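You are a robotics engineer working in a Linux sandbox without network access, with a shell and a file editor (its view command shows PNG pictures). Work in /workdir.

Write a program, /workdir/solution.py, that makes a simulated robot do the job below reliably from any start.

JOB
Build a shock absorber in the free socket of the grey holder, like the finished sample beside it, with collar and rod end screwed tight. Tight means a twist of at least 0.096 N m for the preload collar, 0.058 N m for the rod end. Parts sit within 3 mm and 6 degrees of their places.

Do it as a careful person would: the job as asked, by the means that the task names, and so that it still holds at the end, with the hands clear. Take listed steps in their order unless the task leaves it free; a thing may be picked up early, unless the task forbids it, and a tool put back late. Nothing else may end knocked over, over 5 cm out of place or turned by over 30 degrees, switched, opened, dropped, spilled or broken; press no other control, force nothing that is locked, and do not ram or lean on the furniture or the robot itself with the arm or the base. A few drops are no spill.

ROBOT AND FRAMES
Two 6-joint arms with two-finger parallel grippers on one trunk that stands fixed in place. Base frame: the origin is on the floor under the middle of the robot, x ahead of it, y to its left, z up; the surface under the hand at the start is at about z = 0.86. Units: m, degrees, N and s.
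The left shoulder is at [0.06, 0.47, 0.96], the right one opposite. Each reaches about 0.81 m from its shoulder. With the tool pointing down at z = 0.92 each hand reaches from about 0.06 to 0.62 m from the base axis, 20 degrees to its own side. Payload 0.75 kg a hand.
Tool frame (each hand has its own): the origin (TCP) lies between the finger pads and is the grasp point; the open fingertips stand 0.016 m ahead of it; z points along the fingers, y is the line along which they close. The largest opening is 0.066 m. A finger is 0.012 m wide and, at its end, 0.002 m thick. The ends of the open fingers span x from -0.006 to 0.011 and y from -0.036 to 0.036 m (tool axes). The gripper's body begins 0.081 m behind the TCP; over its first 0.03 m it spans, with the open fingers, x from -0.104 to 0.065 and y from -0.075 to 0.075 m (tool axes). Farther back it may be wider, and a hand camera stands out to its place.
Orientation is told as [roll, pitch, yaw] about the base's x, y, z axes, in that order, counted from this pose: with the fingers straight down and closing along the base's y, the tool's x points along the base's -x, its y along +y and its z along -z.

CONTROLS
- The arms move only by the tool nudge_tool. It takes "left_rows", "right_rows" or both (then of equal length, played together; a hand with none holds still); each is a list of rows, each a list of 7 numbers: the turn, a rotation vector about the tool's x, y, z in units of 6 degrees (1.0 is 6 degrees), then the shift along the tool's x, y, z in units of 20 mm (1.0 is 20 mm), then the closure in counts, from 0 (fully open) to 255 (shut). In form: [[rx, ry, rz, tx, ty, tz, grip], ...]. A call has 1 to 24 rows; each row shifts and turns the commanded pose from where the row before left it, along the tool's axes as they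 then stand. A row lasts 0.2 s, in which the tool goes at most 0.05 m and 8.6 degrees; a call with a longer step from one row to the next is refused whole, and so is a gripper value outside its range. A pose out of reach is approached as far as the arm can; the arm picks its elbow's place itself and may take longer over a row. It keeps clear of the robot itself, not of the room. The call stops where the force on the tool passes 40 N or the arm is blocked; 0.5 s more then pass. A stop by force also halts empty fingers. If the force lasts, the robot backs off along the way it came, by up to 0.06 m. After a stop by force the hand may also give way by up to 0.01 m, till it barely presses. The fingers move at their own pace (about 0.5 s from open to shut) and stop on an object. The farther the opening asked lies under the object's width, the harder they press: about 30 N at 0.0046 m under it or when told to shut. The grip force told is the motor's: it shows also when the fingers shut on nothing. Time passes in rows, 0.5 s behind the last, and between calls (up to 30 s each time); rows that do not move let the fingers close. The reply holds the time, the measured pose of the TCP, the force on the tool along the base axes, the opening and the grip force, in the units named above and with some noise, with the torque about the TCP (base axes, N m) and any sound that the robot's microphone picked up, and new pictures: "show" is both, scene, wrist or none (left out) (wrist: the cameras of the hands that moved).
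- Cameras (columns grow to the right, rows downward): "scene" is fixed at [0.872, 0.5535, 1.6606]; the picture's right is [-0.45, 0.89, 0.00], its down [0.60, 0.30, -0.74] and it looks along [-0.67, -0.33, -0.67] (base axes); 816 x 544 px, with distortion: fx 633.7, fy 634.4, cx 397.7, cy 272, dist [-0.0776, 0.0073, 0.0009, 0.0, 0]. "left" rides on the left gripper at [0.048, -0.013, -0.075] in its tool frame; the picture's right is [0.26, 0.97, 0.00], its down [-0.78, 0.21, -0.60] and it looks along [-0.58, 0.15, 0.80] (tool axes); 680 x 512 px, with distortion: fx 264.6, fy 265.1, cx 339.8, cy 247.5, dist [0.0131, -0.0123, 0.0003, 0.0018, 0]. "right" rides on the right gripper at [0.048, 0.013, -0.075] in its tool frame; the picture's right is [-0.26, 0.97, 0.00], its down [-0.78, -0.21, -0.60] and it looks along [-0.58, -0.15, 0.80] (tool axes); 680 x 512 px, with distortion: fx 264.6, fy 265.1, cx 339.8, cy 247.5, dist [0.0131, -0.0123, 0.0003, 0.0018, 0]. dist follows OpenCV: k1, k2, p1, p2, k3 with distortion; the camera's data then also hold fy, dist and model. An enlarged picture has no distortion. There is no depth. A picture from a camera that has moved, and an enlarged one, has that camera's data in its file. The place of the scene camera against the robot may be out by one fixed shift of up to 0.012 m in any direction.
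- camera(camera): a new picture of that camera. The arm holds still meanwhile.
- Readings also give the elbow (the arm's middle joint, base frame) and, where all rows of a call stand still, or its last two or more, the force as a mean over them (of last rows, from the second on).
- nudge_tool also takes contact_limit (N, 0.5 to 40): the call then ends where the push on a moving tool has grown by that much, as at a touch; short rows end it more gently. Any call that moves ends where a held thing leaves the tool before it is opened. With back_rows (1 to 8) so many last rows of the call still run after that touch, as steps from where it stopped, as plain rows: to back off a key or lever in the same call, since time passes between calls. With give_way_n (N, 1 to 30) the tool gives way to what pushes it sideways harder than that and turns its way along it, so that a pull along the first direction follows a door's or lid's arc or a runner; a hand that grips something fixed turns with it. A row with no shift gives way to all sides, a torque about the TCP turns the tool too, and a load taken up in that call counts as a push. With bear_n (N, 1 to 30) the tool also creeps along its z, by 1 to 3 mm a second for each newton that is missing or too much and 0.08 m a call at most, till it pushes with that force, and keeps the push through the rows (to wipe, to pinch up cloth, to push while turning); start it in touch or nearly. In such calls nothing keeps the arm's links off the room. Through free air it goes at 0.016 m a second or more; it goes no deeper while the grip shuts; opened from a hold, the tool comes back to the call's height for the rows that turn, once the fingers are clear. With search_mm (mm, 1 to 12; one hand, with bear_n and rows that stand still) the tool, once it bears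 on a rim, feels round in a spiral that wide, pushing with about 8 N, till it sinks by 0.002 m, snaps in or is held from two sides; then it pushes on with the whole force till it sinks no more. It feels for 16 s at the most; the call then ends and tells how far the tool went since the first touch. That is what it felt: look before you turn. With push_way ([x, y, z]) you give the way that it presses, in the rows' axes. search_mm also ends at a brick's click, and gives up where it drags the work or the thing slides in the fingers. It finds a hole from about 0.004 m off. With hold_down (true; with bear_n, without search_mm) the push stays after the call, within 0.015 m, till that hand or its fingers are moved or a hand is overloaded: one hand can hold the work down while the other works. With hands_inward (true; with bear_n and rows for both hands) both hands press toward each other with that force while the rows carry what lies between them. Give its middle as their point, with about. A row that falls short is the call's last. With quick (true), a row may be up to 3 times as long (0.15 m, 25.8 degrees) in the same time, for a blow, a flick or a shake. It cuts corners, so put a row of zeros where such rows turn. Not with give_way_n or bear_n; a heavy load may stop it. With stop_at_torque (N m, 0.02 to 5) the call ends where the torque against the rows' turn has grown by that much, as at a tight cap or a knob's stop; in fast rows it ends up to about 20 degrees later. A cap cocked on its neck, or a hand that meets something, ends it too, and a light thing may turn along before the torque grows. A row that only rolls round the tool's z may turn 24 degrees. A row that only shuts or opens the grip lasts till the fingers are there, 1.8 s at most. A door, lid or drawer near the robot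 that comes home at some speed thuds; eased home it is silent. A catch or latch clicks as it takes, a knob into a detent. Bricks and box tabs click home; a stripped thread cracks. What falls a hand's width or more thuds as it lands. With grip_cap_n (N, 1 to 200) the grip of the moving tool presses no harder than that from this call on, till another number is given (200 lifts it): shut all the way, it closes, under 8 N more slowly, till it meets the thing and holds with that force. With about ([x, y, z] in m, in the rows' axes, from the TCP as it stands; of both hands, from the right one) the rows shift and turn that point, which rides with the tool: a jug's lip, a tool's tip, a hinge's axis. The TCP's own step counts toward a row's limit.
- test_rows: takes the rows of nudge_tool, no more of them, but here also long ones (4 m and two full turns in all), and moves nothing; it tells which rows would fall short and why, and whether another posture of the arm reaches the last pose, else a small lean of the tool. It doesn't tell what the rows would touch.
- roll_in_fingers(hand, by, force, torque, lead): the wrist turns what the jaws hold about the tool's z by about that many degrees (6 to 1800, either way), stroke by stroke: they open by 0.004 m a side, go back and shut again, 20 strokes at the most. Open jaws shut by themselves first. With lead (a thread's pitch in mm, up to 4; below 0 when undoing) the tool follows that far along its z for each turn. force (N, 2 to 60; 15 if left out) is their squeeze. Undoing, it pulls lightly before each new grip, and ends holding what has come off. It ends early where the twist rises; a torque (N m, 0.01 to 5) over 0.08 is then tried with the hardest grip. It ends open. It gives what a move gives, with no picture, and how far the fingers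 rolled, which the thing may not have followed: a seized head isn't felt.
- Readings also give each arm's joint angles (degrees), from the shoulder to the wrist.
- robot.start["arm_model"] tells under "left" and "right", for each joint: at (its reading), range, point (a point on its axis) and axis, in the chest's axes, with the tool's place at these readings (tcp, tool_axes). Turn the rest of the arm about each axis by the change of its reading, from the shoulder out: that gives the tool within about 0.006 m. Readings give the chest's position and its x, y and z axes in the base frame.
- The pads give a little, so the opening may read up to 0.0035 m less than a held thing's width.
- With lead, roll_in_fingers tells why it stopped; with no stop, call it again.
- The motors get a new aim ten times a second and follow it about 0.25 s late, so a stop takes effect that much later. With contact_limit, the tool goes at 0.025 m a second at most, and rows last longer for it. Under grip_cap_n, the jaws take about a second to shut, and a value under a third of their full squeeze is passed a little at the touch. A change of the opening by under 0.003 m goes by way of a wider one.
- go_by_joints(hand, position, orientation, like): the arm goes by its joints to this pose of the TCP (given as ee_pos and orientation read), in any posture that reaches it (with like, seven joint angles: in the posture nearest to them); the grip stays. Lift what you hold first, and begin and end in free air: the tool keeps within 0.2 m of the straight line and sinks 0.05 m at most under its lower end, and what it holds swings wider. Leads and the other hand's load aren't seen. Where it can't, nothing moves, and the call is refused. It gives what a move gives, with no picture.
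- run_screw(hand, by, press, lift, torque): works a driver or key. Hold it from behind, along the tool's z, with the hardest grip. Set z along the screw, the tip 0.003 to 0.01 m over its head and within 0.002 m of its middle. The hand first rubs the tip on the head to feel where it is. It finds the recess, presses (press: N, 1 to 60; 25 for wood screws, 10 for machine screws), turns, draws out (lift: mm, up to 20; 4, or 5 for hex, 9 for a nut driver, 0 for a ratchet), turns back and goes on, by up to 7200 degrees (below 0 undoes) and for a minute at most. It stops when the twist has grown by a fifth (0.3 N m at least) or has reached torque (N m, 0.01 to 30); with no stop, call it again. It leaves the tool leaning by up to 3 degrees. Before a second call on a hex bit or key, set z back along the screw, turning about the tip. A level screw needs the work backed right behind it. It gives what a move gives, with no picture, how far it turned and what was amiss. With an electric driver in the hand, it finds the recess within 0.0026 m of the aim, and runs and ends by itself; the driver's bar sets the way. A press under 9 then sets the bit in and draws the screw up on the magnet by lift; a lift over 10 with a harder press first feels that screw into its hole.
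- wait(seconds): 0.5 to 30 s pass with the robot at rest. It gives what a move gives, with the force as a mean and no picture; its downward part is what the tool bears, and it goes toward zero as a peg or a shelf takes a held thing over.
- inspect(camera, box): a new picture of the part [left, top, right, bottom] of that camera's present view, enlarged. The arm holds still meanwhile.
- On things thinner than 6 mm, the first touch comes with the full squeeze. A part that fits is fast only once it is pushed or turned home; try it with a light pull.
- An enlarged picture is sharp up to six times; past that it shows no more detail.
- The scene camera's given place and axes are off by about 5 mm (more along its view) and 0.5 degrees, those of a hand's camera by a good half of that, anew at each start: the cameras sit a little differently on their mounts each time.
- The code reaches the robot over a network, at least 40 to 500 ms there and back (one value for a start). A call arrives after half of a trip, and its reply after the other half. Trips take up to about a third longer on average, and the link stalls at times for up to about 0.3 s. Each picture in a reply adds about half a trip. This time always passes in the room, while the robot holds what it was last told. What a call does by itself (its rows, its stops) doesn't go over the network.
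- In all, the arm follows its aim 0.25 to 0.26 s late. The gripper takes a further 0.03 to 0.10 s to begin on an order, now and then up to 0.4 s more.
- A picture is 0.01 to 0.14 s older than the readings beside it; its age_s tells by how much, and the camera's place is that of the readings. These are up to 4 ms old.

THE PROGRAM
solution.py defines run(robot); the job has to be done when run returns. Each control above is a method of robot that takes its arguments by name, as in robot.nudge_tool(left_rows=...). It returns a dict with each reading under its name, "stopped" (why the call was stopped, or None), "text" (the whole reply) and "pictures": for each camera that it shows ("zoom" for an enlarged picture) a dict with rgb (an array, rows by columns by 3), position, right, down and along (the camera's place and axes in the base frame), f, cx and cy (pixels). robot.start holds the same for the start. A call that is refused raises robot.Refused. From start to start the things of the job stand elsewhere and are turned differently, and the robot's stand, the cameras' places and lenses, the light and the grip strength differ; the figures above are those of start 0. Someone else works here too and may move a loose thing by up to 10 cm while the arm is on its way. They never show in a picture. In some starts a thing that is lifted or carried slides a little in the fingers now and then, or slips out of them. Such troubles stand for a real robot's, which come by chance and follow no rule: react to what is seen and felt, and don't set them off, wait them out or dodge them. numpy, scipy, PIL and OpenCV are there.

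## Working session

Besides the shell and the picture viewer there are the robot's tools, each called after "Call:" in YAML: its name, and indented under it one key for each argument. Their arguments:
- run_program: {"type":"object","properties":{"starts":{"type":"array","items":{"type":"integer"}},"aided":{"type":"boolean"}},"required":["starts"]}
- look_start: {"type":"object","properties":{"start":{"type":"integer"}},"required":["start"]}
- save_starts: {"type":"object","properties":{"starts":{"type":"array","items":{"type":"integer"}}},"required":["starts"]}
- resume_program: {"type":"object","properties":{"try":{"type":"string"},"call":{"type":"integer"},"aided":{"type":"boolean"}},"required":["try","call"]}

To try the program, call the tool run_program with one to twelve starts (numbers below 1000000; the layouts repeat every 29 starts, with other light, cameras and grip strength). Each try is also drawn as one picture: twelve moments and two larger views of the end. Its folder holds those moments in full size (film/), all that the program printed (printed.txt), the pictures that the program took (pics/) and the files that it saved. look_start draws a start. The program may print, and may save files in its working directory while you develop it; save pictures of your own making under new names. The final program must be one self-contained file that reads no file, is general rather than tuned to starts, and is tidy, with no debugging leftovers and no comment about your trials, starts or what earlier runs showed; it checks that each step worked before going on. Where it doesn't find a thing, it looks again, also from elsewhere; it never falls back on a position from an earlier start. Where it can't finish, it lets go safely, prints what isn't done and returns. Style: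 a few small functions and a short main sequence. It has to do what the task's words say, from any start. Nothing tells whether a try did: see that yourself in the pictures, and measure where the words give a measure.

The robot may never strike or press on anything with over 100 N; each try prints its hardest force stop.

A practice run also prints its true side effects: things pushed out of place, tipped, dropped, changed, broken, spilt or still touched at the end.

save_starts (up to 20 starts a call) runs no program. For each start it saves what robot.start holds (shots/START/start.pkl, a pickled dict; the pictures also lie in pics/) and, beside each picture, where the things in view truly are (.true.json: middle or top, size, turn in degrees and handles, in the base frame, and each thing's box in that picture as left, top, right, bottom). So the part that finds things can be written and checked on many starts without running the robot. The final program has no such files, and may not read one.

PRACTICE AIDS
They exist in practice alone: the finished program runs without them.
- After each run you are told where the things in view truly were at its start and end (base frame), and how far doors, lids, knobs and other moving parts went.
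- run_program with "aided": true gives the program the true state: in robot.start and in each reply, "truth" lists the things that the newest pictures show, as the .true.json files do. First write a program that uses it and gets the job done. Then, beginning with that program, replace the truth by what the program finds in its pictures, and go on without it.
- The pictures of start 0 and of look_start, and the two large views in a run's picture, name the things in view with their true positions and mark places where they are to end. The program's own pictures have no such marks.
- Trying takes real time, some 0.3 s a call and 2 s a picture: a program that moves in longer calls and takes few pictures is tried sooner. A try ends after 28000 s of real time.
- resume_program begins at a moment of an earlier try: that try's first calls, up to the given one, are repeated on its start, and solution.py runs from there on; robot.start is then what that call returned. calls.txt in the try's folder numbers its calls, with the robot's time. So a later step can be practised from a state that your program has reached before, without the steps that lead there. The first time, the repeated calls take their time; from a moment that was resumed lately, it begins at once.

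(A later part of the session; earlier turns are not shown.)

Call:
run_program:
  starts: [89,116,117,118,120,127,128,133,135,136,138,140]

```text
start 89: the program ran to its end; ended at 1151 s after 686 calls; force stops 0; side effects: none; picture: runs/025_start89/film.png
truly, at the start (base frame, m): shock body middle [0.425, 0.158, 0.925], turned -90.0 degrees; bump stop middle [0.41, 0.092, 0.866], turned 112.0 degrees; shock spring middle [0.481, -0.128, 0.892], turned 171.0 degrees; spring cup middle [0.373, 0.238, 0.867], turned -94.0 degrees; preload collar middle [0.366, -0.058, 0.865], turned 80.0 degrees; rod end middle [0.504, -0.08, 0.873], turned 16.0 degrees; finished shock absorber middle [0.475, -0.002, 0.936], turned -90.0 degrees; oil bottle cap middle [0.568, -0.018, 0.954], turned -65.0 degrees; pinion gear middle [0.547, 0.039, 0.865], turned -40.0 degrees; pinion gear middle [0.563, 0.078, 0.865], turned -90.0 degrees; shock oil bottle middle [0.568, -0.018, 0.909], turned -65.0 degrees; oil bottle cap middle [0.585, -0.082, 0.954], turned -112.0 degrees; pinion gear middle [0.586, 0.028, 0.865], turned 10.0 degrees; shock stand middle [0.58, 0.21, 0.877], turned -90.0 degrees; shock oil bottle middle [0.585, -0.082, 0.909], turned -112.0 degrees; shock absorber middle [0.568, 0.313, 0.867], turned 0.0 degrees
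truly, at the end (base frame, m): shock body middle [0.475, 0.07, 0.927], turned -91.0 degrees; bump stop middle [0.475, 0.07, 0.952], turned 65.0 degrees; shock spring middle [0.475, 0.069, 0.935], turned -167.0 degrees; spring cup middle [0.475, 0.07, 0.971], turned -130.0 degrees; preload collar middle [0.475, 0.07, 0.898], turned 103.0 degrees; rod end middle [0.475, 0.07, 0.991], turned -118.0 degrees; body clip middle [0.355, 0.6, 0.947], turned -43.0 degrees; left rear wheel middle [0.345, 0.651, 0.91], turned to -0.0 degrees (shut 0.0, open 360.0); run-in motor switch middle [0.54, 0.468, 0.935], slid to 0.0 (shut 0.0, open 0.008); speed dial middle [0.56, 0.449, 0.938], turned to 0.0 degrees (shut 0.0, open 180.0); run-in motor middle [0.527, 0.486, 0.897], turned -43.0 degrees; car battery middle [0.483, 0.672, 0.902], turned -43.0 degrees; shock absorber middle [0.568, 0.313, 0.867], turned 0.0 degrees
truly, parts that move: left rear wheel turns from 0 (shut) to 360 (open) degrees: -0 at the start, -0 to -0 on the way, -0 at the end; run-in motor switch slides from 0 (shut) to 8 (open) mm: 0 at the start, 0 to 0 on the way, 0 at the end; speed dial turns from 0 (shut) to 180 (open) degrees: 0 at the start, 0 to 0 on the way, 0 at the end
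The shock absorber is built, with collar and rod end tight.

start 116: the program ran to its end; ended at 893 s after 608 calls; force stops 0; side effects: none; picture: runs/025_start116/film.png
truly, at the start (base frame, m): shock body middle [0.375, 0.008, 0.925], turned -90.0 degrees; bump stop middle [0.415, 0.032, 0.866], turned -5.0 degrees; shock spring middle [0.309, 0.085, 0.892], turned 94.0 degrees; spring cup middle [0.462, 0.003, 0.867], turned -152.0 degrees; preload collar middle [0.334, -0.187, 0.865], turned -110.0 degrees; rod end middle [0.32, -0.126, 0.873], turned 133.0 degrees; finished shock absorber middle [0.425, -0.152, 0.936], turned -90.0 degrees; oil bottle cap middle [0.518, -0.168, 0.954], turned -65.0 degrees; oil bottle cap middle [0.535, -0.232, 0.954], turned -112.0 degrees; shock oil bottle middle [0.518, -0.168, 0.909], turned -65.0 degrees; shock oil bottle middle [0.535, -0.232, 0.909], turned -112.0 degrees; felt dauber middle [0.502, -0.353, 0.895], turned -90.0 degrees; pinion gear middle [0.497, -0.111, 0.865], turned -40.0 degrees; block of solder cups middle [0.568, -0.292, 0.872], turned -76.0 degrees; pinion gear middle [0.536, -0.122, 0.865], turned 10.0 degrees; tin of tyre dressing middle [0.52, -0.4, 0.864], turned -90.0 degrees
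truly, at the end (base frame, m): shock body middle [0.425, -0.08, 0.927], turned -92.0 degrees; bump stop middle [0.425, -0.08, 0.952], turned -33.0 degrees; shock spring middle [0.425, -0.08, 0.935], turned 12.0 degrees; spring cup middle [0.425, -0.08, 0.971], turned 177.0 degrees; preload collar middle [0.425, -0.08, 0.898], turned 165.0 degrees; rod end middle [0.425, -0.08, 0.991], turned -56.0 degrees; body clip middle [0.308, 0.454, 0.964], turned -43.0 degrees; body clip middle [0.305, 0.45, 0.947], turned -43.0 degrees; body clip middle [0.362, 0.407, 0.958], turned -43.0 degrees; left rear wheel middle [0.295, 0.501, 0.91], turned to -0.0 degrees (shut 0.0, open 360.0); spur gear middle [0.411, 0.462, 0.925], turned to -0.0 degrees (shut 0.0, open 360.0); right rear wheel middle [0.405, 0.4, 0.91], turned to -0.0 degrees (shut 0.0, open 360.0); car battery middle [0.433, 0.522, 0.902], turned -43.0 degrees; run-in motor switch middle [0.49, 0.318, 0.935], slid to 0.0 (shut 0.0, open 0.008); battery lead middle [0.494, 0.454, 0.918]; battery lead middle [0.503, 0.466, 0.916]
truly, parts that move: left rear wheel turns from 0 (shut) to 360 (open) degrees: -0 at the start, -0 to -0 on the way, -0 at the end; spur gear turns from 0 (shut) to 360 (open) degrees: -0 at the start, -0 to -0 on the way, -0 at the end; right rear wheel turns from 0 (shut) to 360 (open) degrees: -0 at the start, -0 to -0 on the way, -0 at the end; run-in motor switch slides from 0 (shut) to 8 (open) mm: 0 at the start, 0 to 0 on the way, 0 at the end; speed dial turns from 0 (shut) to 180 (open) degrees: 0 at the start, 0 to 0 on the way, 0 at the end; motor spindle turns from 0 (shut) to 360 (open) degrees: 0.1 at the start, 0.1 to 0.1 on the way, 0.1 at the end
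The shock absorber is built, with collar and rod end tight.

start 117: the program ran to its end; ended at 913 s after 654 calls; force stops 0; side effects: none; picture: runs/025_start117/film.png
truly, at the start (base frame, m): shock body middle [0.425, -0.042, 0.925], turned -90.0 degrees; bump stop middle [0.408, -0.225, 0.866], turned -14.0 degrees; shock spring middle [0.342, -0.009, 0.892], turned -70.0 degrees; spring cup middle [0.392, -0.342, 0.867], turned 141.0 degrees; preload collar middle [0.35, -0.177, 0.865], turned -94.0 degrees; rod end middle [0.373, -0.121, 0.873], turned -15.0 degrees; finished shock absorber middle [0.475, -0.202, 0.936], turned -90.0 degrees; oil bottle cap middle [0.568, -0.218, 0.954], turned -65.0 degrees; oil bottle cap middle [0.585, -0.282, 0.954], turned -112.0 degrees; shock oil bottle middle [0.568, -0.218, 0.909], turned -65.0 degrees; shock stand middle [0.58, 0.01, 0.877], turned -90.0 degrees; shock absorber middle [0.568, 0.113, 0.867], turned 0.0 degrees; pinion gear middle [0.547, -0.161, 0.865], turned -40.0 degrees; body clip middle [0.408, 0.355, 0.946], turned -43.0 degrees; body clip middle [0.412, 0.357, 0.958], turned -43.0 degrees; shock oil bottle middle [0.585, -0.282, 0.909], turned -112.0 degrees
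truly, at the end (base frame, m): shock body middle [0.475, -0.13, 0.927], turned -92.0 degrees; bump stop middle [0.475, -0.13, 0.952], turned -9.0 degrees; shock spring middle [0.474, -0.13, 0.935], turned -147.0 degrees; spring cup middle [0.475, -0.13, 0.971], turned 135.0 degrees; preload collar middle [0.475, -0.13, 0.898], turned 179.0 degrees; rod end middle [0.475, -0.13, 0.991], turned -161.0 degrees; body clip middle [0.358, 0.404, 0.964], turned -43.0 degrees; body clip middle [0.355, 0.4, 0.947], turned -43.0 degrees; left rear wheel middle [0.345, 0.451, 0.91], turned to -0.0 degrees (shut 0.0, open 360.0); body clip middle [0.412, 0.357, 0.958], turned -43.0 degrees; body clip middle [0.408, 0.355, 0.946], turned -43.0 degrees; spur gear middle [0.461, 0.412, 0.925], turned to -0.0 degrees (shut 0.0, open 360.0); right rear wheel middle [0.455, 0.349, 0.91], turned to -0.0 degrees (shut 0.0, open 360.0); motor spindle middle [0.47, 0.336, 0.91], turned to 0.1 degrees (shut 0.0, open 360.0); car battery middle [0.483, 0.472, 0.902], turned -43.0 degrees; car lead middle [0.5, 0.552, 0.937]
truly, parts that move: left rear wheel turns from 0 (shut) to 360 (open) degrees: -0 at the start, -0 to -0 on the way, -0 at the end; spur gear turns from 0 (shut) to 360 (open) degrees: -0 at the start, -0 to -0 on the way, -0 at the end; right rear wheel turns from 0 (shut) to 360 (open) degrees: -0 at the start, -0 to -0 on the way, -0 at the end; motor spindle turns from 0 (shut) to 360 (open) degrees: 0.1 at the start, 0.1 to 0.1 on the way, 0.1 at the end; run-in motor switch slides from 0 (shut) to 8 (open) mm: 0 at the start, 0 to 0 on the way, 0 at the end; speed dial turns from 0 (shut) to 180 (open) degrees: 0 at the start, 0 to 0 on the way, 0 at the end
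The shock absorber is built, with collar and rod end tight.

start 118: the program ran to its end; ended at 1067 s after 635 calls; force stops 0; side effects: none; picture: runs/025_start118/film.png
truly, at the start (base frame, m): shock body middle [0.425, 0.158, 0.925], turned -90.0 degrees; bump stop middle [0.41, 0.092, 0.866], turned 112.0 degrees; shock spring middle [0.481, -0.128, 0.892], turned 171.0 degrees; spring cup middle [0.373, 0.239, 0.867], turned -94.0 degrees; preload collar middle [0.366, -0.058, 0.865], turned 80.0 degrees; rod end middle [0.504, -0.08, 0.873], turned 16.0 degrees; finished shock absorber middle [0.475, -0.002, 0.936], turned -90.0 degrees; oil bottle cap middle [0.568, -0.018, 0.954], turned -65.0 degrees; pinion gear middle [0.547, 0.039, 0.865], turned -40.0 degrees; pinion gear middle [0.563, 0.078, 0.865], turned -90.0 degrees; shock oil bottle middle [0.568, -0.018, 0.909], turned -65.0 degrees; shock stand middle [0.58, 0.21, 0.877], turned -90.0 degrees; pinion gear middle [0.586, 0.028, 0.865], turned 10.0 degrees; oil bottle cap middle [0.585, -0.082, 0.954], turned -112.0 degrees; shock absorber middle [0.568, 0.313, 0.867], turned 0.0 degrees; shock oil bottle middle [0.585, -0.082, 0.909], turned -112.0 degrees
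truly, at the end (base frame, m): shock body middle [0.475, 0.07, 0.927], turned -92.0 degrees; bump stop middle [0.475, 0.07, 0.952], turned 60.0 degrees; shock spring middle [0.475, 0.071, 0.935], turned -163.0 degrees; spring cup middle [0.475, 0.07, 0.971], turned -88.0 degrees; preload collar middle [0.475, 0.07, 0.898], turned 102.0 degrees; rod end middle [0.475, 0.07, 0.991], turned -145.0 degrees; body clip middle [0.358, 0.604, 0.964], turned -43.0 degrees; body clip middle [0.355, 0.6, 0.947], turned -43.0 degrees; left rear wheel middle [0.345, 0.651, 0.91], turned to -0.0 degrees (shut 0.0, open 360.0); run-in motor switch middle [0.54, 0.468, 0.935], slid to 0.0 (shut 0.0, open 0.008); run-in motor middle [0.527, 0.486, 0.897], turned -43.0 degrees; battery lead middle [0.544, 0.604, 0.918]; car battery middle [0.483, 0.672, 0.902], turned -43.0 degrees; shock absorber middle [0.568, 0.313, 0.867], turned 0.0 degrees
truly, parts that move: left rear wheel turns from 0 (shut) to 360 (open) degrees: -0 at the start, -0 to -0 on the way, -0 at the end; run-in motor switch slides from 0 (shut) to 8 (open) mm: 0 at the start, 0 to 0 on the way, 0 at the end; speed dial turns from 0 (shut) to 180 (open) degrees: 0 at the start, 0 to 0 on the way, 0 at the end
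The shock absorber is built, with collar and rod end tight.

start 120: the program ran to its end; ended at 45 s after 24 calls; force stops 0; side effects: none; picture: runs/025_start120/film.png
truly, at the start (base frame, m): shock body middle [0.425, 0.108, 0.925], turned -90.0 degrees; bump stop middle [0.362, 0.131, 0.866], turned 22.0 degrees; shock spring middle [0.391, -0.009, 0.892], turned -102.0 degrees; spring cup middle [0.424, -0.233, 0.867], turned -93.0 degrees; preload collar middle [0.433, -0.126, 0.865], turned 115.0 degrees; rod end middle [0.466, -0.248, 0.873], turned -176.0 degrees; finished shock absorber middle [0.475, -0.052, 0.936], turned -90.0 degrees; oil bottle cap middle [0.568, -0.068, 0.954], turned -65.0 degrees; pinion gear middle [0.547, -0.011, 0.865], turned -40.0 degrees; pinion gear middle [0.563, 0.028, 0.865], turned -90.0 degrees; shock oil bottle middle [0.568, -0.068, 0.909], turned -65.0 degrees; shock stand middle [0.58, 0.16, 0.877], turned -90.0 degrees; pinion gear middle [0.586, -0.022, 0.865], turned 10.0 degrees; oil bottle cap middle [0.585, -0.132, 0.954], turned -112.0 degrees; shock absorber middle [0.568, 0.263, 0.867], turned 0.0 degrees; shock oil bottle middle [0.585, -0.132, 0.909], turned -112.0 degrees
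truly, at the end (base frame, m): shock body middle [0.425, 0.108, 0.925], turned -90.0 degrees; bump stop middle [0.362, 0.131, 0.866], turned 22.0 degrees; shock spring middle [0.391, -0.009, 0.892], turned -102.0 degrees; spring cup middle [0.424, -0.233, 0.867], turned -93.0 degrees; preload collar middle [0.433, -0.126, 0.865], turned 115.0 degrees; rod end middle [0.466, -0.248, 0.873], turned -176.0 degrees; body clip middle [0.355, 0.55, 0.947], turned -43.0 degrees; left rear wheel middle [0.345, 0.601, 0.91], turned to -0.0 degrees (shut 0.0, open 360.0); right rear wheel middle [0.455, 0.5, 0.91], turned to -0.0 degrees (shut 0.0, open 360.0); spur gear middle [0.461, 0.562, 0.925], turned to -0.0 degrees (shut 0.0, open 360.0); run-in motor switch middle [0.54, 0.418, 0.935], slid to 0.0 (shut 0.0, open 0.008); speed dial middle [0.56, 0.399, 0.938], turned to 0.0 degrees (shut 0.0, open 180.0); run-in motor middle [0.527, 0.436, 0.897], turned -43.0 degrees; battery lead middle [0.544, 0.554, 0.918]; car battery middle [0.483, 0.622, 0.902], turned -43.0 degrees; battery lead middle [0.553, 0.566, 0.916]
truly, parts that move: left rear wheel turns from 0 (shut) to 360 (open) degrees: -0 at the start, -0 to -0 on the way, -0 at the end; right rear wheel turns from 0 (shut) to 360 (open) degrees: -0 at the start, -0 to -0 on the way, -0 at the end; run-in motor switch slides from 0 (shut) to 8 (open) mm: 0 at the start, 0 to 0 on the way, 0 at the end; speed dial turns from 0 (shut) to 180 (open) degrees: 0 at the start, 0 to 0 on the way, 0 at the end; spur gear turns from 0 (shut) to 360 (open) degrees: -0 at the start, -0 to -0 on the way, -0 at the end
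trouble: the holder is not seen well enough
Not done: shock body, preload collar, bump stop, shock spring, spring cup, rod end; the holder is not seen well enough.

start 127: the program ran to its end; ended at 960 s after 695 calls; force stops 0; side effects: none; picture: runs/025_start127/film.png
truly, at the start (base frame, m): shock body middle [0.425, 0.058, 0.925], turned -90.0 degrees; bump stop middle [0.388, 0.005, 0.866], turned 59.0 degrees; shock spring middle [0.405, -0.062, 0.892], turned -91.0 degrees; spring cup middle [0.488, 0.093, 0.867], turned -112.0 degrees; preload collar middle [0.304, -0.134, 0.865], turned -9.0 degrees; rod end middle [0.364, -0.031, 0.873], turned 175.0 degrees; finished shock absorber middle [0.475, -0.102, 0.936], turned -90.0 degrees; oil bottle cap middle [0.568, -0.118, 0.954], turned -65.0 degrees; oil bottle cap middle [0.585, -0.182, 0.954], turned -112.0 degrees; shock oil bottle middle [0.568, -0.118, 0.909], turned -65.0 degrees; shock oil bottle middle [0.585, -0.182, 0.909], turned -112.0 degrees; felt dauber middle [0.552, -0.303, 0.895], turned -90.0 degrees; pinion gear middle [0.547, -0.061, 0.865], turned -40.0 degrees; shock stand middle [0.58, 0.11, 0.877], turned -90.0 degrees; pinion gear middle [0.563, -0.022, 0.865], turned -90.0 degrees; shock absorber middle [0.568, 0.213, 0.867], turned 0.0 degrees
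truly, at the end (base frame, m): shock body middle [0.475, -0.03, 0.927], turned -92.0 degrees; bump stop middle [0.475, -0.03, 0.952], turned 52.0 degrees; shock spring middle [0.476, -0.03, 0.935], turned -82.0 degrees; spring cup middle [0.475, -0.03, 0.971], turned -85.0 degrees; preload collar middle [0.475, -0.03, 0.898], turned 13.0 degrees; rod end middle [0.475, -0.03, 0.991], turned 22.0 degrees; body clip middle [0.358, 0.504, 0.964], turned -43.0 degrees; body clip middle [0.355, 0.5, 0.947], turned -43.0 degrees; body clip middle [0.412, 0.457, 0.958], turned -43.0 degrees; body clip middle [0.408, 0.455, 0.946], turned -43.0 degrees; left rear wheel middle [0.345, 0.551, 0.91], turned to -0.0 degrees (shut 0.0, open 360.0); right rear wheel middle [0.455, 0.45, 0.91], turned to -0.0 degrees (shut 0.0, open 360.0); run-in motor switch middle [0.54, 0.368, 0.935], slid to 0.0 (shut 0.0, open 0.008); car battery middle [0.483, 0.572, 0.902], turned -43.0 degrees; run-in motor middle [0.527, 0.386, 0.897], turned -43.0 degrees; speed dial middle [0.56, 0.349, 0.938], turned to 0.0 degrees (shut 0.0, open 180.0)
truly, parts that move: left rear wheel turns from 0 (shut) to 360 (open) degrees: -0 at the start, -0 to -0 on the way, -0 at the end; right rear wheel turns from 0 (shut) to 360 (open) degrees: -0 at the start, -0 to -0 on the way, -0 at the end; run-in motor switch slides from 0 (shut) to 8 (open) mm: 0 at the start, 0 to 0 on the way, 0 at the end; speed dial turns from 0 (shut) to 180 (open) degrees: 0 at the start, 0 to 0 on the way, 0 at the end; motor spindle turns from 0 (shut) to 360 (open) degrees: 0.1 at the start, 0.1 to 0.1 on the way, 0.1 at the end
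The shock absorber is built, with collar and rod end tight.

start 128: the program ran to its end; ended at 1187 s after 870 calls; force stops 0; side effects: none; picture: runs/025_start128/film.png
truly, at the start (base frame, m): shock body middle [0.375, 0.158, 0.925], turned -90.0 degrees; bump stop middle [0.331, -0.129, 0.866], turned 18.0 degrees; shock spring middle [0.291, 0.166, 0.892], turned 146.0 degrees; spring cup middle [0.342, 0.277, 0.867], turned -74.0 degrees; preload collar middle [0.447, -0.088, 0.865], turned -52.0 degrees; rod end middle [0.312, -0.022, 0.873], turned 105.0 degrees; finished shock absorber middle [0.425, -0.002, 0.936], turned -90.0 degrees; shock absorber middle [0.518, 0.313, 0.867], turned 0.0 degrees; oil bottle cap middle [0.518, -0.018, 0.954], turned -65.0 degrees; shock stand middle [0.53, 0.21, 0.877], turned -90.0 degrees; oil bottle cap middle [0.535, -0.082, 0.954], turned -112.0 degrees; shock absorber middle [0.557, 0.313, 0.867], turned 12.0 degrees; shock oil bottle middle [0.518, -0.018, 0.909], turned -65.0 degrees; shock oil bottle middle [0.535, -0.082, 0.909], turned -112.0 degrees; pinion gear middle [0.513, 0.078, 0.865], turned -90.0 degrees; body clip middle [0.362, 0.557, 0.958], turned -43.0 degrees
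truly, at the end (base frame, m): shock body middle [0.43, 0.07, 0.929], turned -90.0 degrees; bump stop middle [0.432, 0.07, 0.954], turned 16.0 degrees; shock spring middle [0.43, 0.069, 0.937], turned 150.0 degrees; spring cup middle [0.434, 0.07, 0.973], turned -93.0 degrees; preload collar middle [0.427, 0.07, 0.901], turned -55.0 degrees; rod end middle [0.436, 0.07, 0.992], turned -5.0 degrees; body clip middle [0.362, 0.557, 0.958], turned -43.0 degrees; body clip middle [0.358, 0.555, 0.946], turned -43.0 degrees; body clip middle [0.308, 0.604, 0.964], turned -43.0 degrees; body clip middle [0.305, 0.6, 0.947], turned -43.0 degrees; right rear wheel middle [0.405, 0.55, 0.91], turned to 0.0 degrees (shut 0.0, open 360.0); motor spindle middle [0.421, 0.535, 0.91], turned to -0.1 degrees (shut 0.0, open 360.0); left rear wheel middle [0.295, 0.651, 0.91], turned to 0.0 degrees (shut 0.0, open 360.0); spur gear middle [0.411, 0.612, 0.925], turned to 0.0 degrees (shut 0.0, open 360.0); run-in motor middle [0.48, 0.488, 0.897], turned -40.0 degrees; car battery middle [0.433, 0.672, 0.902], turned -43.0 degrees
truly, parts that move: right rear wheel turns from 0 (shut) to 360 (open) degrees: -0 at the start, -0 to -0 on the way, 0 at the end; motor spindle turns from 0 (shut) to 360 (open) degrees: 0.1 at the start, -0.1 to 0.1 on the way, -0.1 at the end; spur gear turns from 0 (shut) to 360 (open) degrees: -0 at the start, -0 to -0 on the way, 0 at the end; left rear wheel turns from 0 (shut) to 360 (open) degrees: -0 at the start, -0 to -0 on the way, 0 at the end; speed dial turns from 0 (shut) to 180 (open) degrees: 0 at the start, 0 to 0 on the way, 0 at the end; run-in motor switch slides from 0 (shut) to 8 (open) mm: 0 at the start, 0 to 0 on the way, 0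 at the end
trouble: stopped in row 4 (left hand): the held thing left the tool; the commanded pose is now the 
trouble: the rod end is not seen in its place
trouble: the rod end is not where it was seen
trouble: the rod end is not where it was seen
trouble: the rod end is not seen in its place
trouble: the rod end is not where it was seen
trouble: there is no room to take the rod end
trouble: the rod end is not seen in its place
Not done: rod end; the rod end is not seen in its place.

start 133: the program ran to its end; ended at 440 s after 331 calls; force stops 0; side effects: none; picture: runs/025_start133/film.png
truly, at the start (base frame, m): shock body middle [0.475, 0.008, 0.925], turned -90.0 degrees; bump stop middle [0.526, -0.225, 0.866], turned 16.0 degrees; shock spring middle [0.405, -0.058, 0.892], turned 107.0 degrees; spring cup middle [0.416, -0.309, 0.867], turned -143.0 degrees; preload collar middle [0.376, -0.174, 0.865], turned 20.0 degrees; rod end middle [0.478, -0.231, 0.873], turned 7.0 degrees; finished shock absorber middle [0.525, -0.152, 0.936], turned -90.0 degrees; oil bottle cap middle [0.618, -0.168, 0.954], turned -65.0 degrees; oil bottle cap middle [0.635, -0.232, 0.954], turned -112.0 degrees; shock oil bottle middle [0.618, -0.168, 0.909], turned -65.0 degrees; pinion gear middle [0.597, -0.111, 0.865], turned -40.0 degrees; shock oil bottle middle [0.635, -0.232, 0.909], turned -112.0 degrees; pinion gear middle [0.613, -0.072, 0.865], turned -90.0 degrees; felt dauber middle [0.602, -0.353, 0.895], turned -90.0 degrees; pinion gear middle [0.636, -0.122, 0.865], turned 10.0 degrees; shock stand middle [0.63, 0.06, 0.877], turned -90.0 degrees
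truly, at the end (base frame, m): shock body middle [0.475, 0.008, 0.925], turned -90.0 degrees; bump stop middle [0.526, -0.225, 0.866], turned 16.0 degrees; shock spring middle [0.405, -0.058, 0.892], turned 107.0 degrees; spring cup middle [0.416, -0.309, 0.867], turned -143.0 degrees; preload collar middle [0.376, -0.174, 0.865], turned 20.0 degrees; rod end middle [0.478, -0.231, 0.873], turned 7.0 degrees; body clip middle [0.405, 0.45, 0.947], turned -43.0 degrees; body clip middle [0.462, 0.407, 0.958], turned -43.0 degrees; left rear wheel middle [0.395, 0.501, 0.91], turned to -0.0 degrees (shut 0.0, open 360.0); body clip middle [0.458, 0.405, 0.946], turned -43.0 degrees; spur gear middle [0.511, 0.462, 0.925], turned to -0.0 degrees (shut 0.0, open 360.0); right rear wheel middle [0.505, 0.4, 0.91], turned to -0.0 degrees (shut 0.0, open 360.0); motor spindle middle [0.52, 0.386, 0.91], turned to 0.1 degrees (shut 0.0, open 360.0); car battery middle [0.533, 0.522, 0.902], turned -43.0 degrees; car lead middle [0.55, 0.602, 0.937]; run-in motor switch middle [0.59, 0.318, 0.935], slid to 0.0 (shut 0.0, open 0.008)
truly, parts that move: left rear wheel turns from 0 (shut) to 360 (open) degrees: -0 at the start, -0 to -0 on the way, -0 at the end; spur gear turns from 0 (shut) to 360 (open) degrees: -0 at the start, -0 to -0 on the way, -0 at the end; right rear wheel turns from 0 (shut) to 360 (open) degrees: -0 at the start, -0 to -0 on the way, -0 at the end; motor spindle turns from 0 (shut) to 360 (open) degrees: 0.1 at the start, 0.1 to 0.1 on the way, 0.1 at the end; run-in motor switch slides from 0 (shut) to 8 (open) mm: 0 at the start, 0 to 0 on the way, 0 at the end; speed dial turns from 0 (shut) to 180 (open) degrees: 0 at the start, 0 to 0 on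 the way, 0 at the end
trouble: the shock body is not where it was seen
trouble: the shock body is not where it was seen
trouble: the shock body is not where it was seen
trouble: the shock body is not where it was seen
trouble: the shock body is not where it was seen
trouble: the shock body is not where it was seen
trouble: the shock body is not where it was seen
trouble: the shock body is not where it was seen
Not done: shock body, preload collar, bump stop, shock spring, spring cup, rod end; the shock body is not where it was seen.

start 135: the program ran to its end; ended at 1005 s after 627 calls; force stops 0; side effects: none; picture: runs/025_start135/film.png
truly, at the start (base frame, m): shock body middle [0.425, 0.108, 0.925], turned -90.0 degrees; bump stop middle [0.413, -0.183, 0.866], turned -144.0 degrees; shock spring middle [0.367, -0.018, 0.892], turned 93.0 degrees; spring cup middle [0.406, 0.19, 0.867], turned -39.0 degrees; preload collar middle [0.343, -0.106, 0.865], turned 90.0 degrees; rod end middle [0.303, -0.139, 0.873], turned 38.0 degrees; finished shock absorber middle [0.475, -0.052, 0.936], turned -90.0 degrees; oil bottle cap middle [0.568, -0.068, 0.954], turned -65.0 degrees; oil bottle cap middle [0.585, -0.132, 0.954], turned -112.0 degrees; felt dauber middle [0.552, -0.253, 0.895], turned -90.0 degrees; shock oil bottle middle [0.568, -0.068, 0.909], turned -65.0 degrees; shock oil bottle middle [0.585, -0.132, 0.909], turned -112.0 degrees; pinion gear middle [0.547, -0.011, 0.865], turned -40.0 degrees; tin of tyre dressing middle [0.57, -0.3, 0.864], turned -90.0 degrees; block of solder cups middle [0.618, -0.192, 0.872], turned -76.0 degrees; pinion gear middle [0.586, -0.022, 0.865], turned 10.0 degrees
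truly, at the end (base frame, m): shock body middle [0.475, 0.02, 0.927], turned -92.0 degrees; bump stop middle [0.475, 0.02, 0.952], turned -124.0 degrees; shock spring middle [0.475, 0.021, 0.935], turned 110.0 degrees; spring cup middle [0.475, 0.02, 0.971], turned -39.0 degrees; preload collar middle [0.475, 0.02, 0.898], turned 94.0 degrees; rod end middle [0.475, 0.02, 0.991], turned -78.0 degrees; body clip middle [0.358, 0.554, 0.964], turned -43.0 degrees; body clip middle [0.355, 0.55, 0.947], turned -43.0 degrees; left rear wheel middle [0.345, 0.601, 0.91], turned to -0.0 degrees (shut 0.0, open 360.0); run-in motor middle [0.527, 0.436, 0.897], turned -43.0 degrees; car battery middle [0.483, 0.622, 0.902], turned -43.0 degrees; battery lead middle [0.544, 0.554, 0.918]; felt dauber middle [0.552, -0.253, 0.895], turned -90.0 degrees; battery connector middle [0.596, 0.553, 0.924], turned -74.0 degrees; tin of tyre dressing middle [0.57, -0.3, 0.864], turned -90.0 degrees; spare wheel middle [0.595, -0.365, 0.873], turned -90.0 degrees
truly, parts that move: left rear wheel turns from 0 (shut) to 360 (open) degrees: -0 at the start, -0 to -0 on the way, -0 at the end; right rear wheel turns from 0 (shut) to 360 (open) degrees: -0 at the start, -0 to -0 on the way, -0 at the end; motor spindle turns from 0 (shut) to 360 (open) degrees: 0.1 at the start, 0.1 to 0.1 on the way, 0.1 at the end; run-in motor switch slides from 0 (shut) to 8 (open) mm: 0 at the start, 0 to 0 on the way, 0 at the end; speed dial turns from 0 (shut) to 180 (open) degrees: 0 at the start, 0 to 0 on the way, 0 at the end
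The shock absorber is built, with collar and rod end tight.

start 136: the program ran to its end; ended at 1206 s after 678 calls; force stops 0; side effects: none; picture: runs/025_start136/film.png
truly, at the start (base frame, m): shock body middle [0.425, 0.058, 0.925], turned -90.0 degrees; bump stop middle [0.512, -0.152, 0.866], turned 71.0 degrees; shock spring middle [0.431, 0.172, 0.892], turned 77.0 degrees; spring cup middle [0.411, -0.012, 0.867], turned 110.0 degrees; preload collar middle [0.36, -0.074, 0.865], turned 40.0 degrees; rod end middle [0.407, -0.092, 0.873], turned -135.0 degrees; finished shock absorber middle [0.475, -0.102, 0.936], turned -90.0 degrees; oil bottle cap middle [0.568, -0.118, 0.954], turned -65.0 degrees; run-in motor switch middle [0.54, 0.368, 0.935], slid to 0.0 (shut 0.0, open 0.008); shock absorber middle [0.568, 0.213, 0.867], turned 0.0 degrees; speed dial middle [0.56, 0.349, 0.938], turned to 0.0 degrees (shut 0.0, open 180.0); shock oil bottle middle [0.568, -0.118, 0.909], turned -65.0 degrees; pinion gear middle [0.547, -0.061, 0.865], turned -40.0 degrees; oil bottle cap middle [0.585, -0.182, 0.954], turned -112.0 degrees; shock stand middle [0.58, 0.11, 0.877], turned -90.0 degrees; pinion gear middle [0.563, -0.022, 0.865], turned -90.0 degrees
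truly, at the end (base frame, m): shock body middle [0.475, -0.03, 0.927], turned -90.0 degrees; bump stop middle [0.475, -0.03, 0.952], turned 63.0 degrees; shock spring middle [0.475, -0.03, 0.935], turned 45.0 degrees; spring cup middle [0.475, -0.03, 0.971], turned 47.0 degrees; preload collar middle [0.475, -0.03, 0.898], turned 51.0 degrees; rod end middle [0.475, -0.03, 0.991], turned 8.0 degrees; body clip middle [0.358, 0.504, 0.964], turned -43.0 degrees; body clip middle [0.355, 0.5, 0.947], turned -43.0 degrees; left rear wheel middle [0.345, 0.551, 0.91], turned to -0.0 degrees (shut 0.0, open 360.0); right rear wheel middle [0.455, 0.45, 0.91], turned to -0.0 degrees (shut 0.0, open 360.0); run-in motor switch middle [0.54, 0.368, 0.935], slid to 0.0 (shut 0.0, open 0.008); car battery middle [0.483, 0.572, 0.902], turned -43.0 degrees; run-in motor middle [0.527, 0.386, 0.897], turned -43.0 degrees; speed dial middle [0.56, 0.349, 0.938], turned to 0.0 degrees (shut 0.0, open 180.0); battery lead middle [0.544, 0.504, 0.918]; car lead middle [0.5, 0.652, 0.937]
truly, parts that move: run-in motor switch slides from 0 (shut) to 8 (open) mm: 0 at the start, 0 to 0 on the way, 0 at the end; speed dial turns from 0 (shut) to 180 (open) degrees: 0 at the start, 0 to 0 on the way, 0 at the end; left rear wheel turns from 0 (shut) to 360 (open) degrees: -0 at the start, -0 to -0 on the way, -0 at the end; right rear wheel turns from 0 (shut) to 360 (open) degrees: -0 at the start, -0 to -0 on the way, -0 at the end; motor spindle turns from 0 (shut) to 360 (open) degrees: 0.1 at the start, 0.1 to 0.1 on the way, 0.1 at the end
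The shock absorber is built, with collar and rod end tight.

start 138: the program ran to its end; ended at 1190 s after 750 calls; force stops 0; side effects: none; picture: runs/025_start138/film.png
truly, at the start (base frame, m): shock body middle [0.475, -0.042, 0.925], turned -90.0 degrees; bump stop middle [0.389, 0.083, 0.866], turned 141.0 degrees; shock spring middle [0.429, -0.118, 0.892], turned -42.0 degrees; spring cup middle [0.379, -0.14, 0.867], turned -179.0 degrees; preload collar middle [0.382, -0.056, 0.865], turned 155.0 degrees; rod end middle [0.471, -0.163, 0.873], turned -31.0 degrees; finished shock absorber middle [0.525, -0.202, 0.936], turned -90.0 degrees; oil bottle cap middle [0.618, -0.218, 0.954], turned -65.0 degrees; oil bottle cap middle [0.635, -0.282, 0.954], turned -112.0 degrees; shock oil bottle middle [0.618, -0.218, 0.909], turned -65.0 degrees; pinion gear middle [0.597, -0.161, 0.865], turned -40.0 degrees; shock oil bottle middle [0.635, -0.282, 0.909], turned -112.0 degrees; felt dauber middle [0.602, -0.403, 0.895], turned -90.0 degrees; pinion gear middle [0.613, -0.122, 0.865], turned -90.0 degrees; pinion gear middle [0.636, -0.172, 0.865], turned 10.0 degrees; body clip middle [0.458, 0.355, 0.946], turned -43.0 degrees
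truly, at the end (base frame, m): shock body middle [0.525, -0.13, 0.927], turned -92.0 degrees; bump stop middle [0.525, -0.13, 0.952], turned 88.0 degrees; shock spring middle [0.525, -0.13, 0.935], turned -77.0 degrees; spring cup middle [0.525, -0.13, 0.971], turned 153.0 degrees; preload collar middle [0.525, -0.13, 0.898], turned 87.0 degrees; rod end middle [0.525, -0.13, 0.991], turned 170.0 degrees; body clip middle [0.405, 0.4, 0.947], turned -43.0 degrees; left rear wheel middle [0.395, 0.451, 0.91], turned to -0.0 degrees (shut 0.0, open 360.0); body clip middle [0.462, 0.357, 0.958], turned -43.0 degrees; body clip middle [0.458, 0.355, 0.946], turned -43.0 degrees; spur gear middle [0.511, 0.412, 0.925], turned to -0.0 degrees (shut 0.0, open 360.0); right rear wheel middle [0.505, 0.35, 0.91], turned to -0.0 degrees (shut 0.0, open 360.0); car battery middle [0.533, 0.472, 0.902], turned -43.0 degrees; car lead middle [0.55, 0.552, 0.937]; car lead middle [0.56, 0.553, 0.936]; car stand middle [0.537, 0.494, 0.873], turned -43.0 degrees
truly, parts that move: left rear wheel turns from 0 (shut) to 360 (open) degrees: -0 at the start, -0 to -0 on the way, -0 at the end; spur gear turns from 0 (shut) to 360 (open) degrees: -0 at the start, -0 to -0 on the way, -0 at the end; right rear wheel turns from 0 (shut) to 360 (open) degrees: -0 at the start, -0 to -0 on the way, -0 at the end; motor spindle turns from 0 (shut) to 360 (open) degrees: 0.1 at the start, 0.1 to 0.1 on the way, 0.1 at the end; run-in motor switch slides from 0 (shut) to 8 (open) mm: 0 at the start, 0 to 0 on the way, 0 at the end; speed dial turns from 0 (shut) to 180 (open) degrees: 0 at the start, 0 to 0 on the way, 0 at the end
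The shock absorber is built, with collar and rod end tight.

start 140: the program ran to its end; ended at 43 s after 24 calls; force stops 0; side effects: none; picture: runs/025_start140/film.png
truly, at the start (base frame, m): shock body middle [0.475, 0.108, 0.925], turned -90.0 degrees; bump stop middle [0.437, 0.251, 0.866], turned -149.0 degrees; shock spring middle [0.365, -0.077, 0.892], turned 27.0 degrees; spring cup middle [0.468, -0.102, 0.867], turned -67.0 degrees; preload collar middle [0.372, -0.178, 0.865], turned -142.0 degrees; rod end middle [0.442, -0.188, 0.873], turned 7.0 degrees; finished shock absorber middle [0.525, -0.052, 0.936], turned -90.0 degrees; oil bottle cap middle [0.618, -0.068, 0.954], turned -65.0 degrees; oil bottle cap middle [0.635, -0.132, 0.954], turned -112.0 degrees; felt dauber middle [0.602, -0.253, 0.895], turned -90.0 degrees; shock oil bottle middle [0.618, -0.068, 0.909], turned -65.0 degrees; shock oil bottle middle [0.635, -0.132, 0.909], turned -112.0 degrees; pinion gear middle [0.597, -0.011, 0.865], turned -40.0 degrees; tin of tyre dressing middle [0.62, -0.3, 0.864], turned -90.0 degrees; pinion gear middle [0.613, 0.028, 0.865], turned -90.0 degrees; shock stand middle [0.63, 0.16, 0.877], turned -90.0 degrees
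truly, at the end (base frame, m): shock body middle [0.475, 0.108, 0.925], turned -90.0 degrees; bump stop middle [0.437, 0.251, 0.866], turned -149.0 degrees; shock spring middle [0.365, -0.077, 0.892], turned 27.0 degrees; spring cup middle [0.468, -0.102, 0.867], turned -67.0 degrees; preload collar middle [0.372, -0.178, 0.865], turned -142.0 degrees; rod end middle [0.442, -0.188, 0.873], turned 7.0 degrees; body clip middle [0.463, 0.507, 0.958], turned -43.0 degrees; left rear wheel middle [0.395, 0.601, 0.91], turned to -0.0 degrees (shut 0.0, open 360.0); right rear wheel middle [0.505, 0.499, 0.91], turned to -0.0 degrees (shut 0.0, open 360.0); motor spindle middle [0.52, 0.486, 0.91], turned to 0.1 degrees (shut 0.0, open 360.0); spur gear middle [0.511, 0.562, 0.925], turned to -0.0 degrees (shut 0.0, open 360.0); run-in motor middle [0.577, 0.436, 0.897], turned -43.0 degrees; car battery middle [0.533, 0.622, 0.902], turned -43.0 degrees; battery lead middle [0.594, 0.554, 0.918]; battery lead middle [0.603, 0.565, 0.916]
truly, parts that move: left rear wheel turns from 0 (shut) to 360 (open) degrees: -0 at the start, -0 to -0 on the way, -0 at the end; right rear wheel turns from 0 (shut) to 360 (open) degrees: -0 at the start, -0 to -0 on the way, -0 at the end; motor spindle turns from 0 (shut) to 360 (open) degrees: 0.1 at the start, 0.1 to 0.1 on the way, 0.1 at the end; spur gear turns from 0 (shut) to 360 (open) degrees: -0 at the start, -0 to -0 on the way, -0 at the end
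trouble: the holder is not seen well enough
Not done: shock body, preload collar, bump stop, shock spring, spring cup, rod end; the holder is not seen well enough.
```

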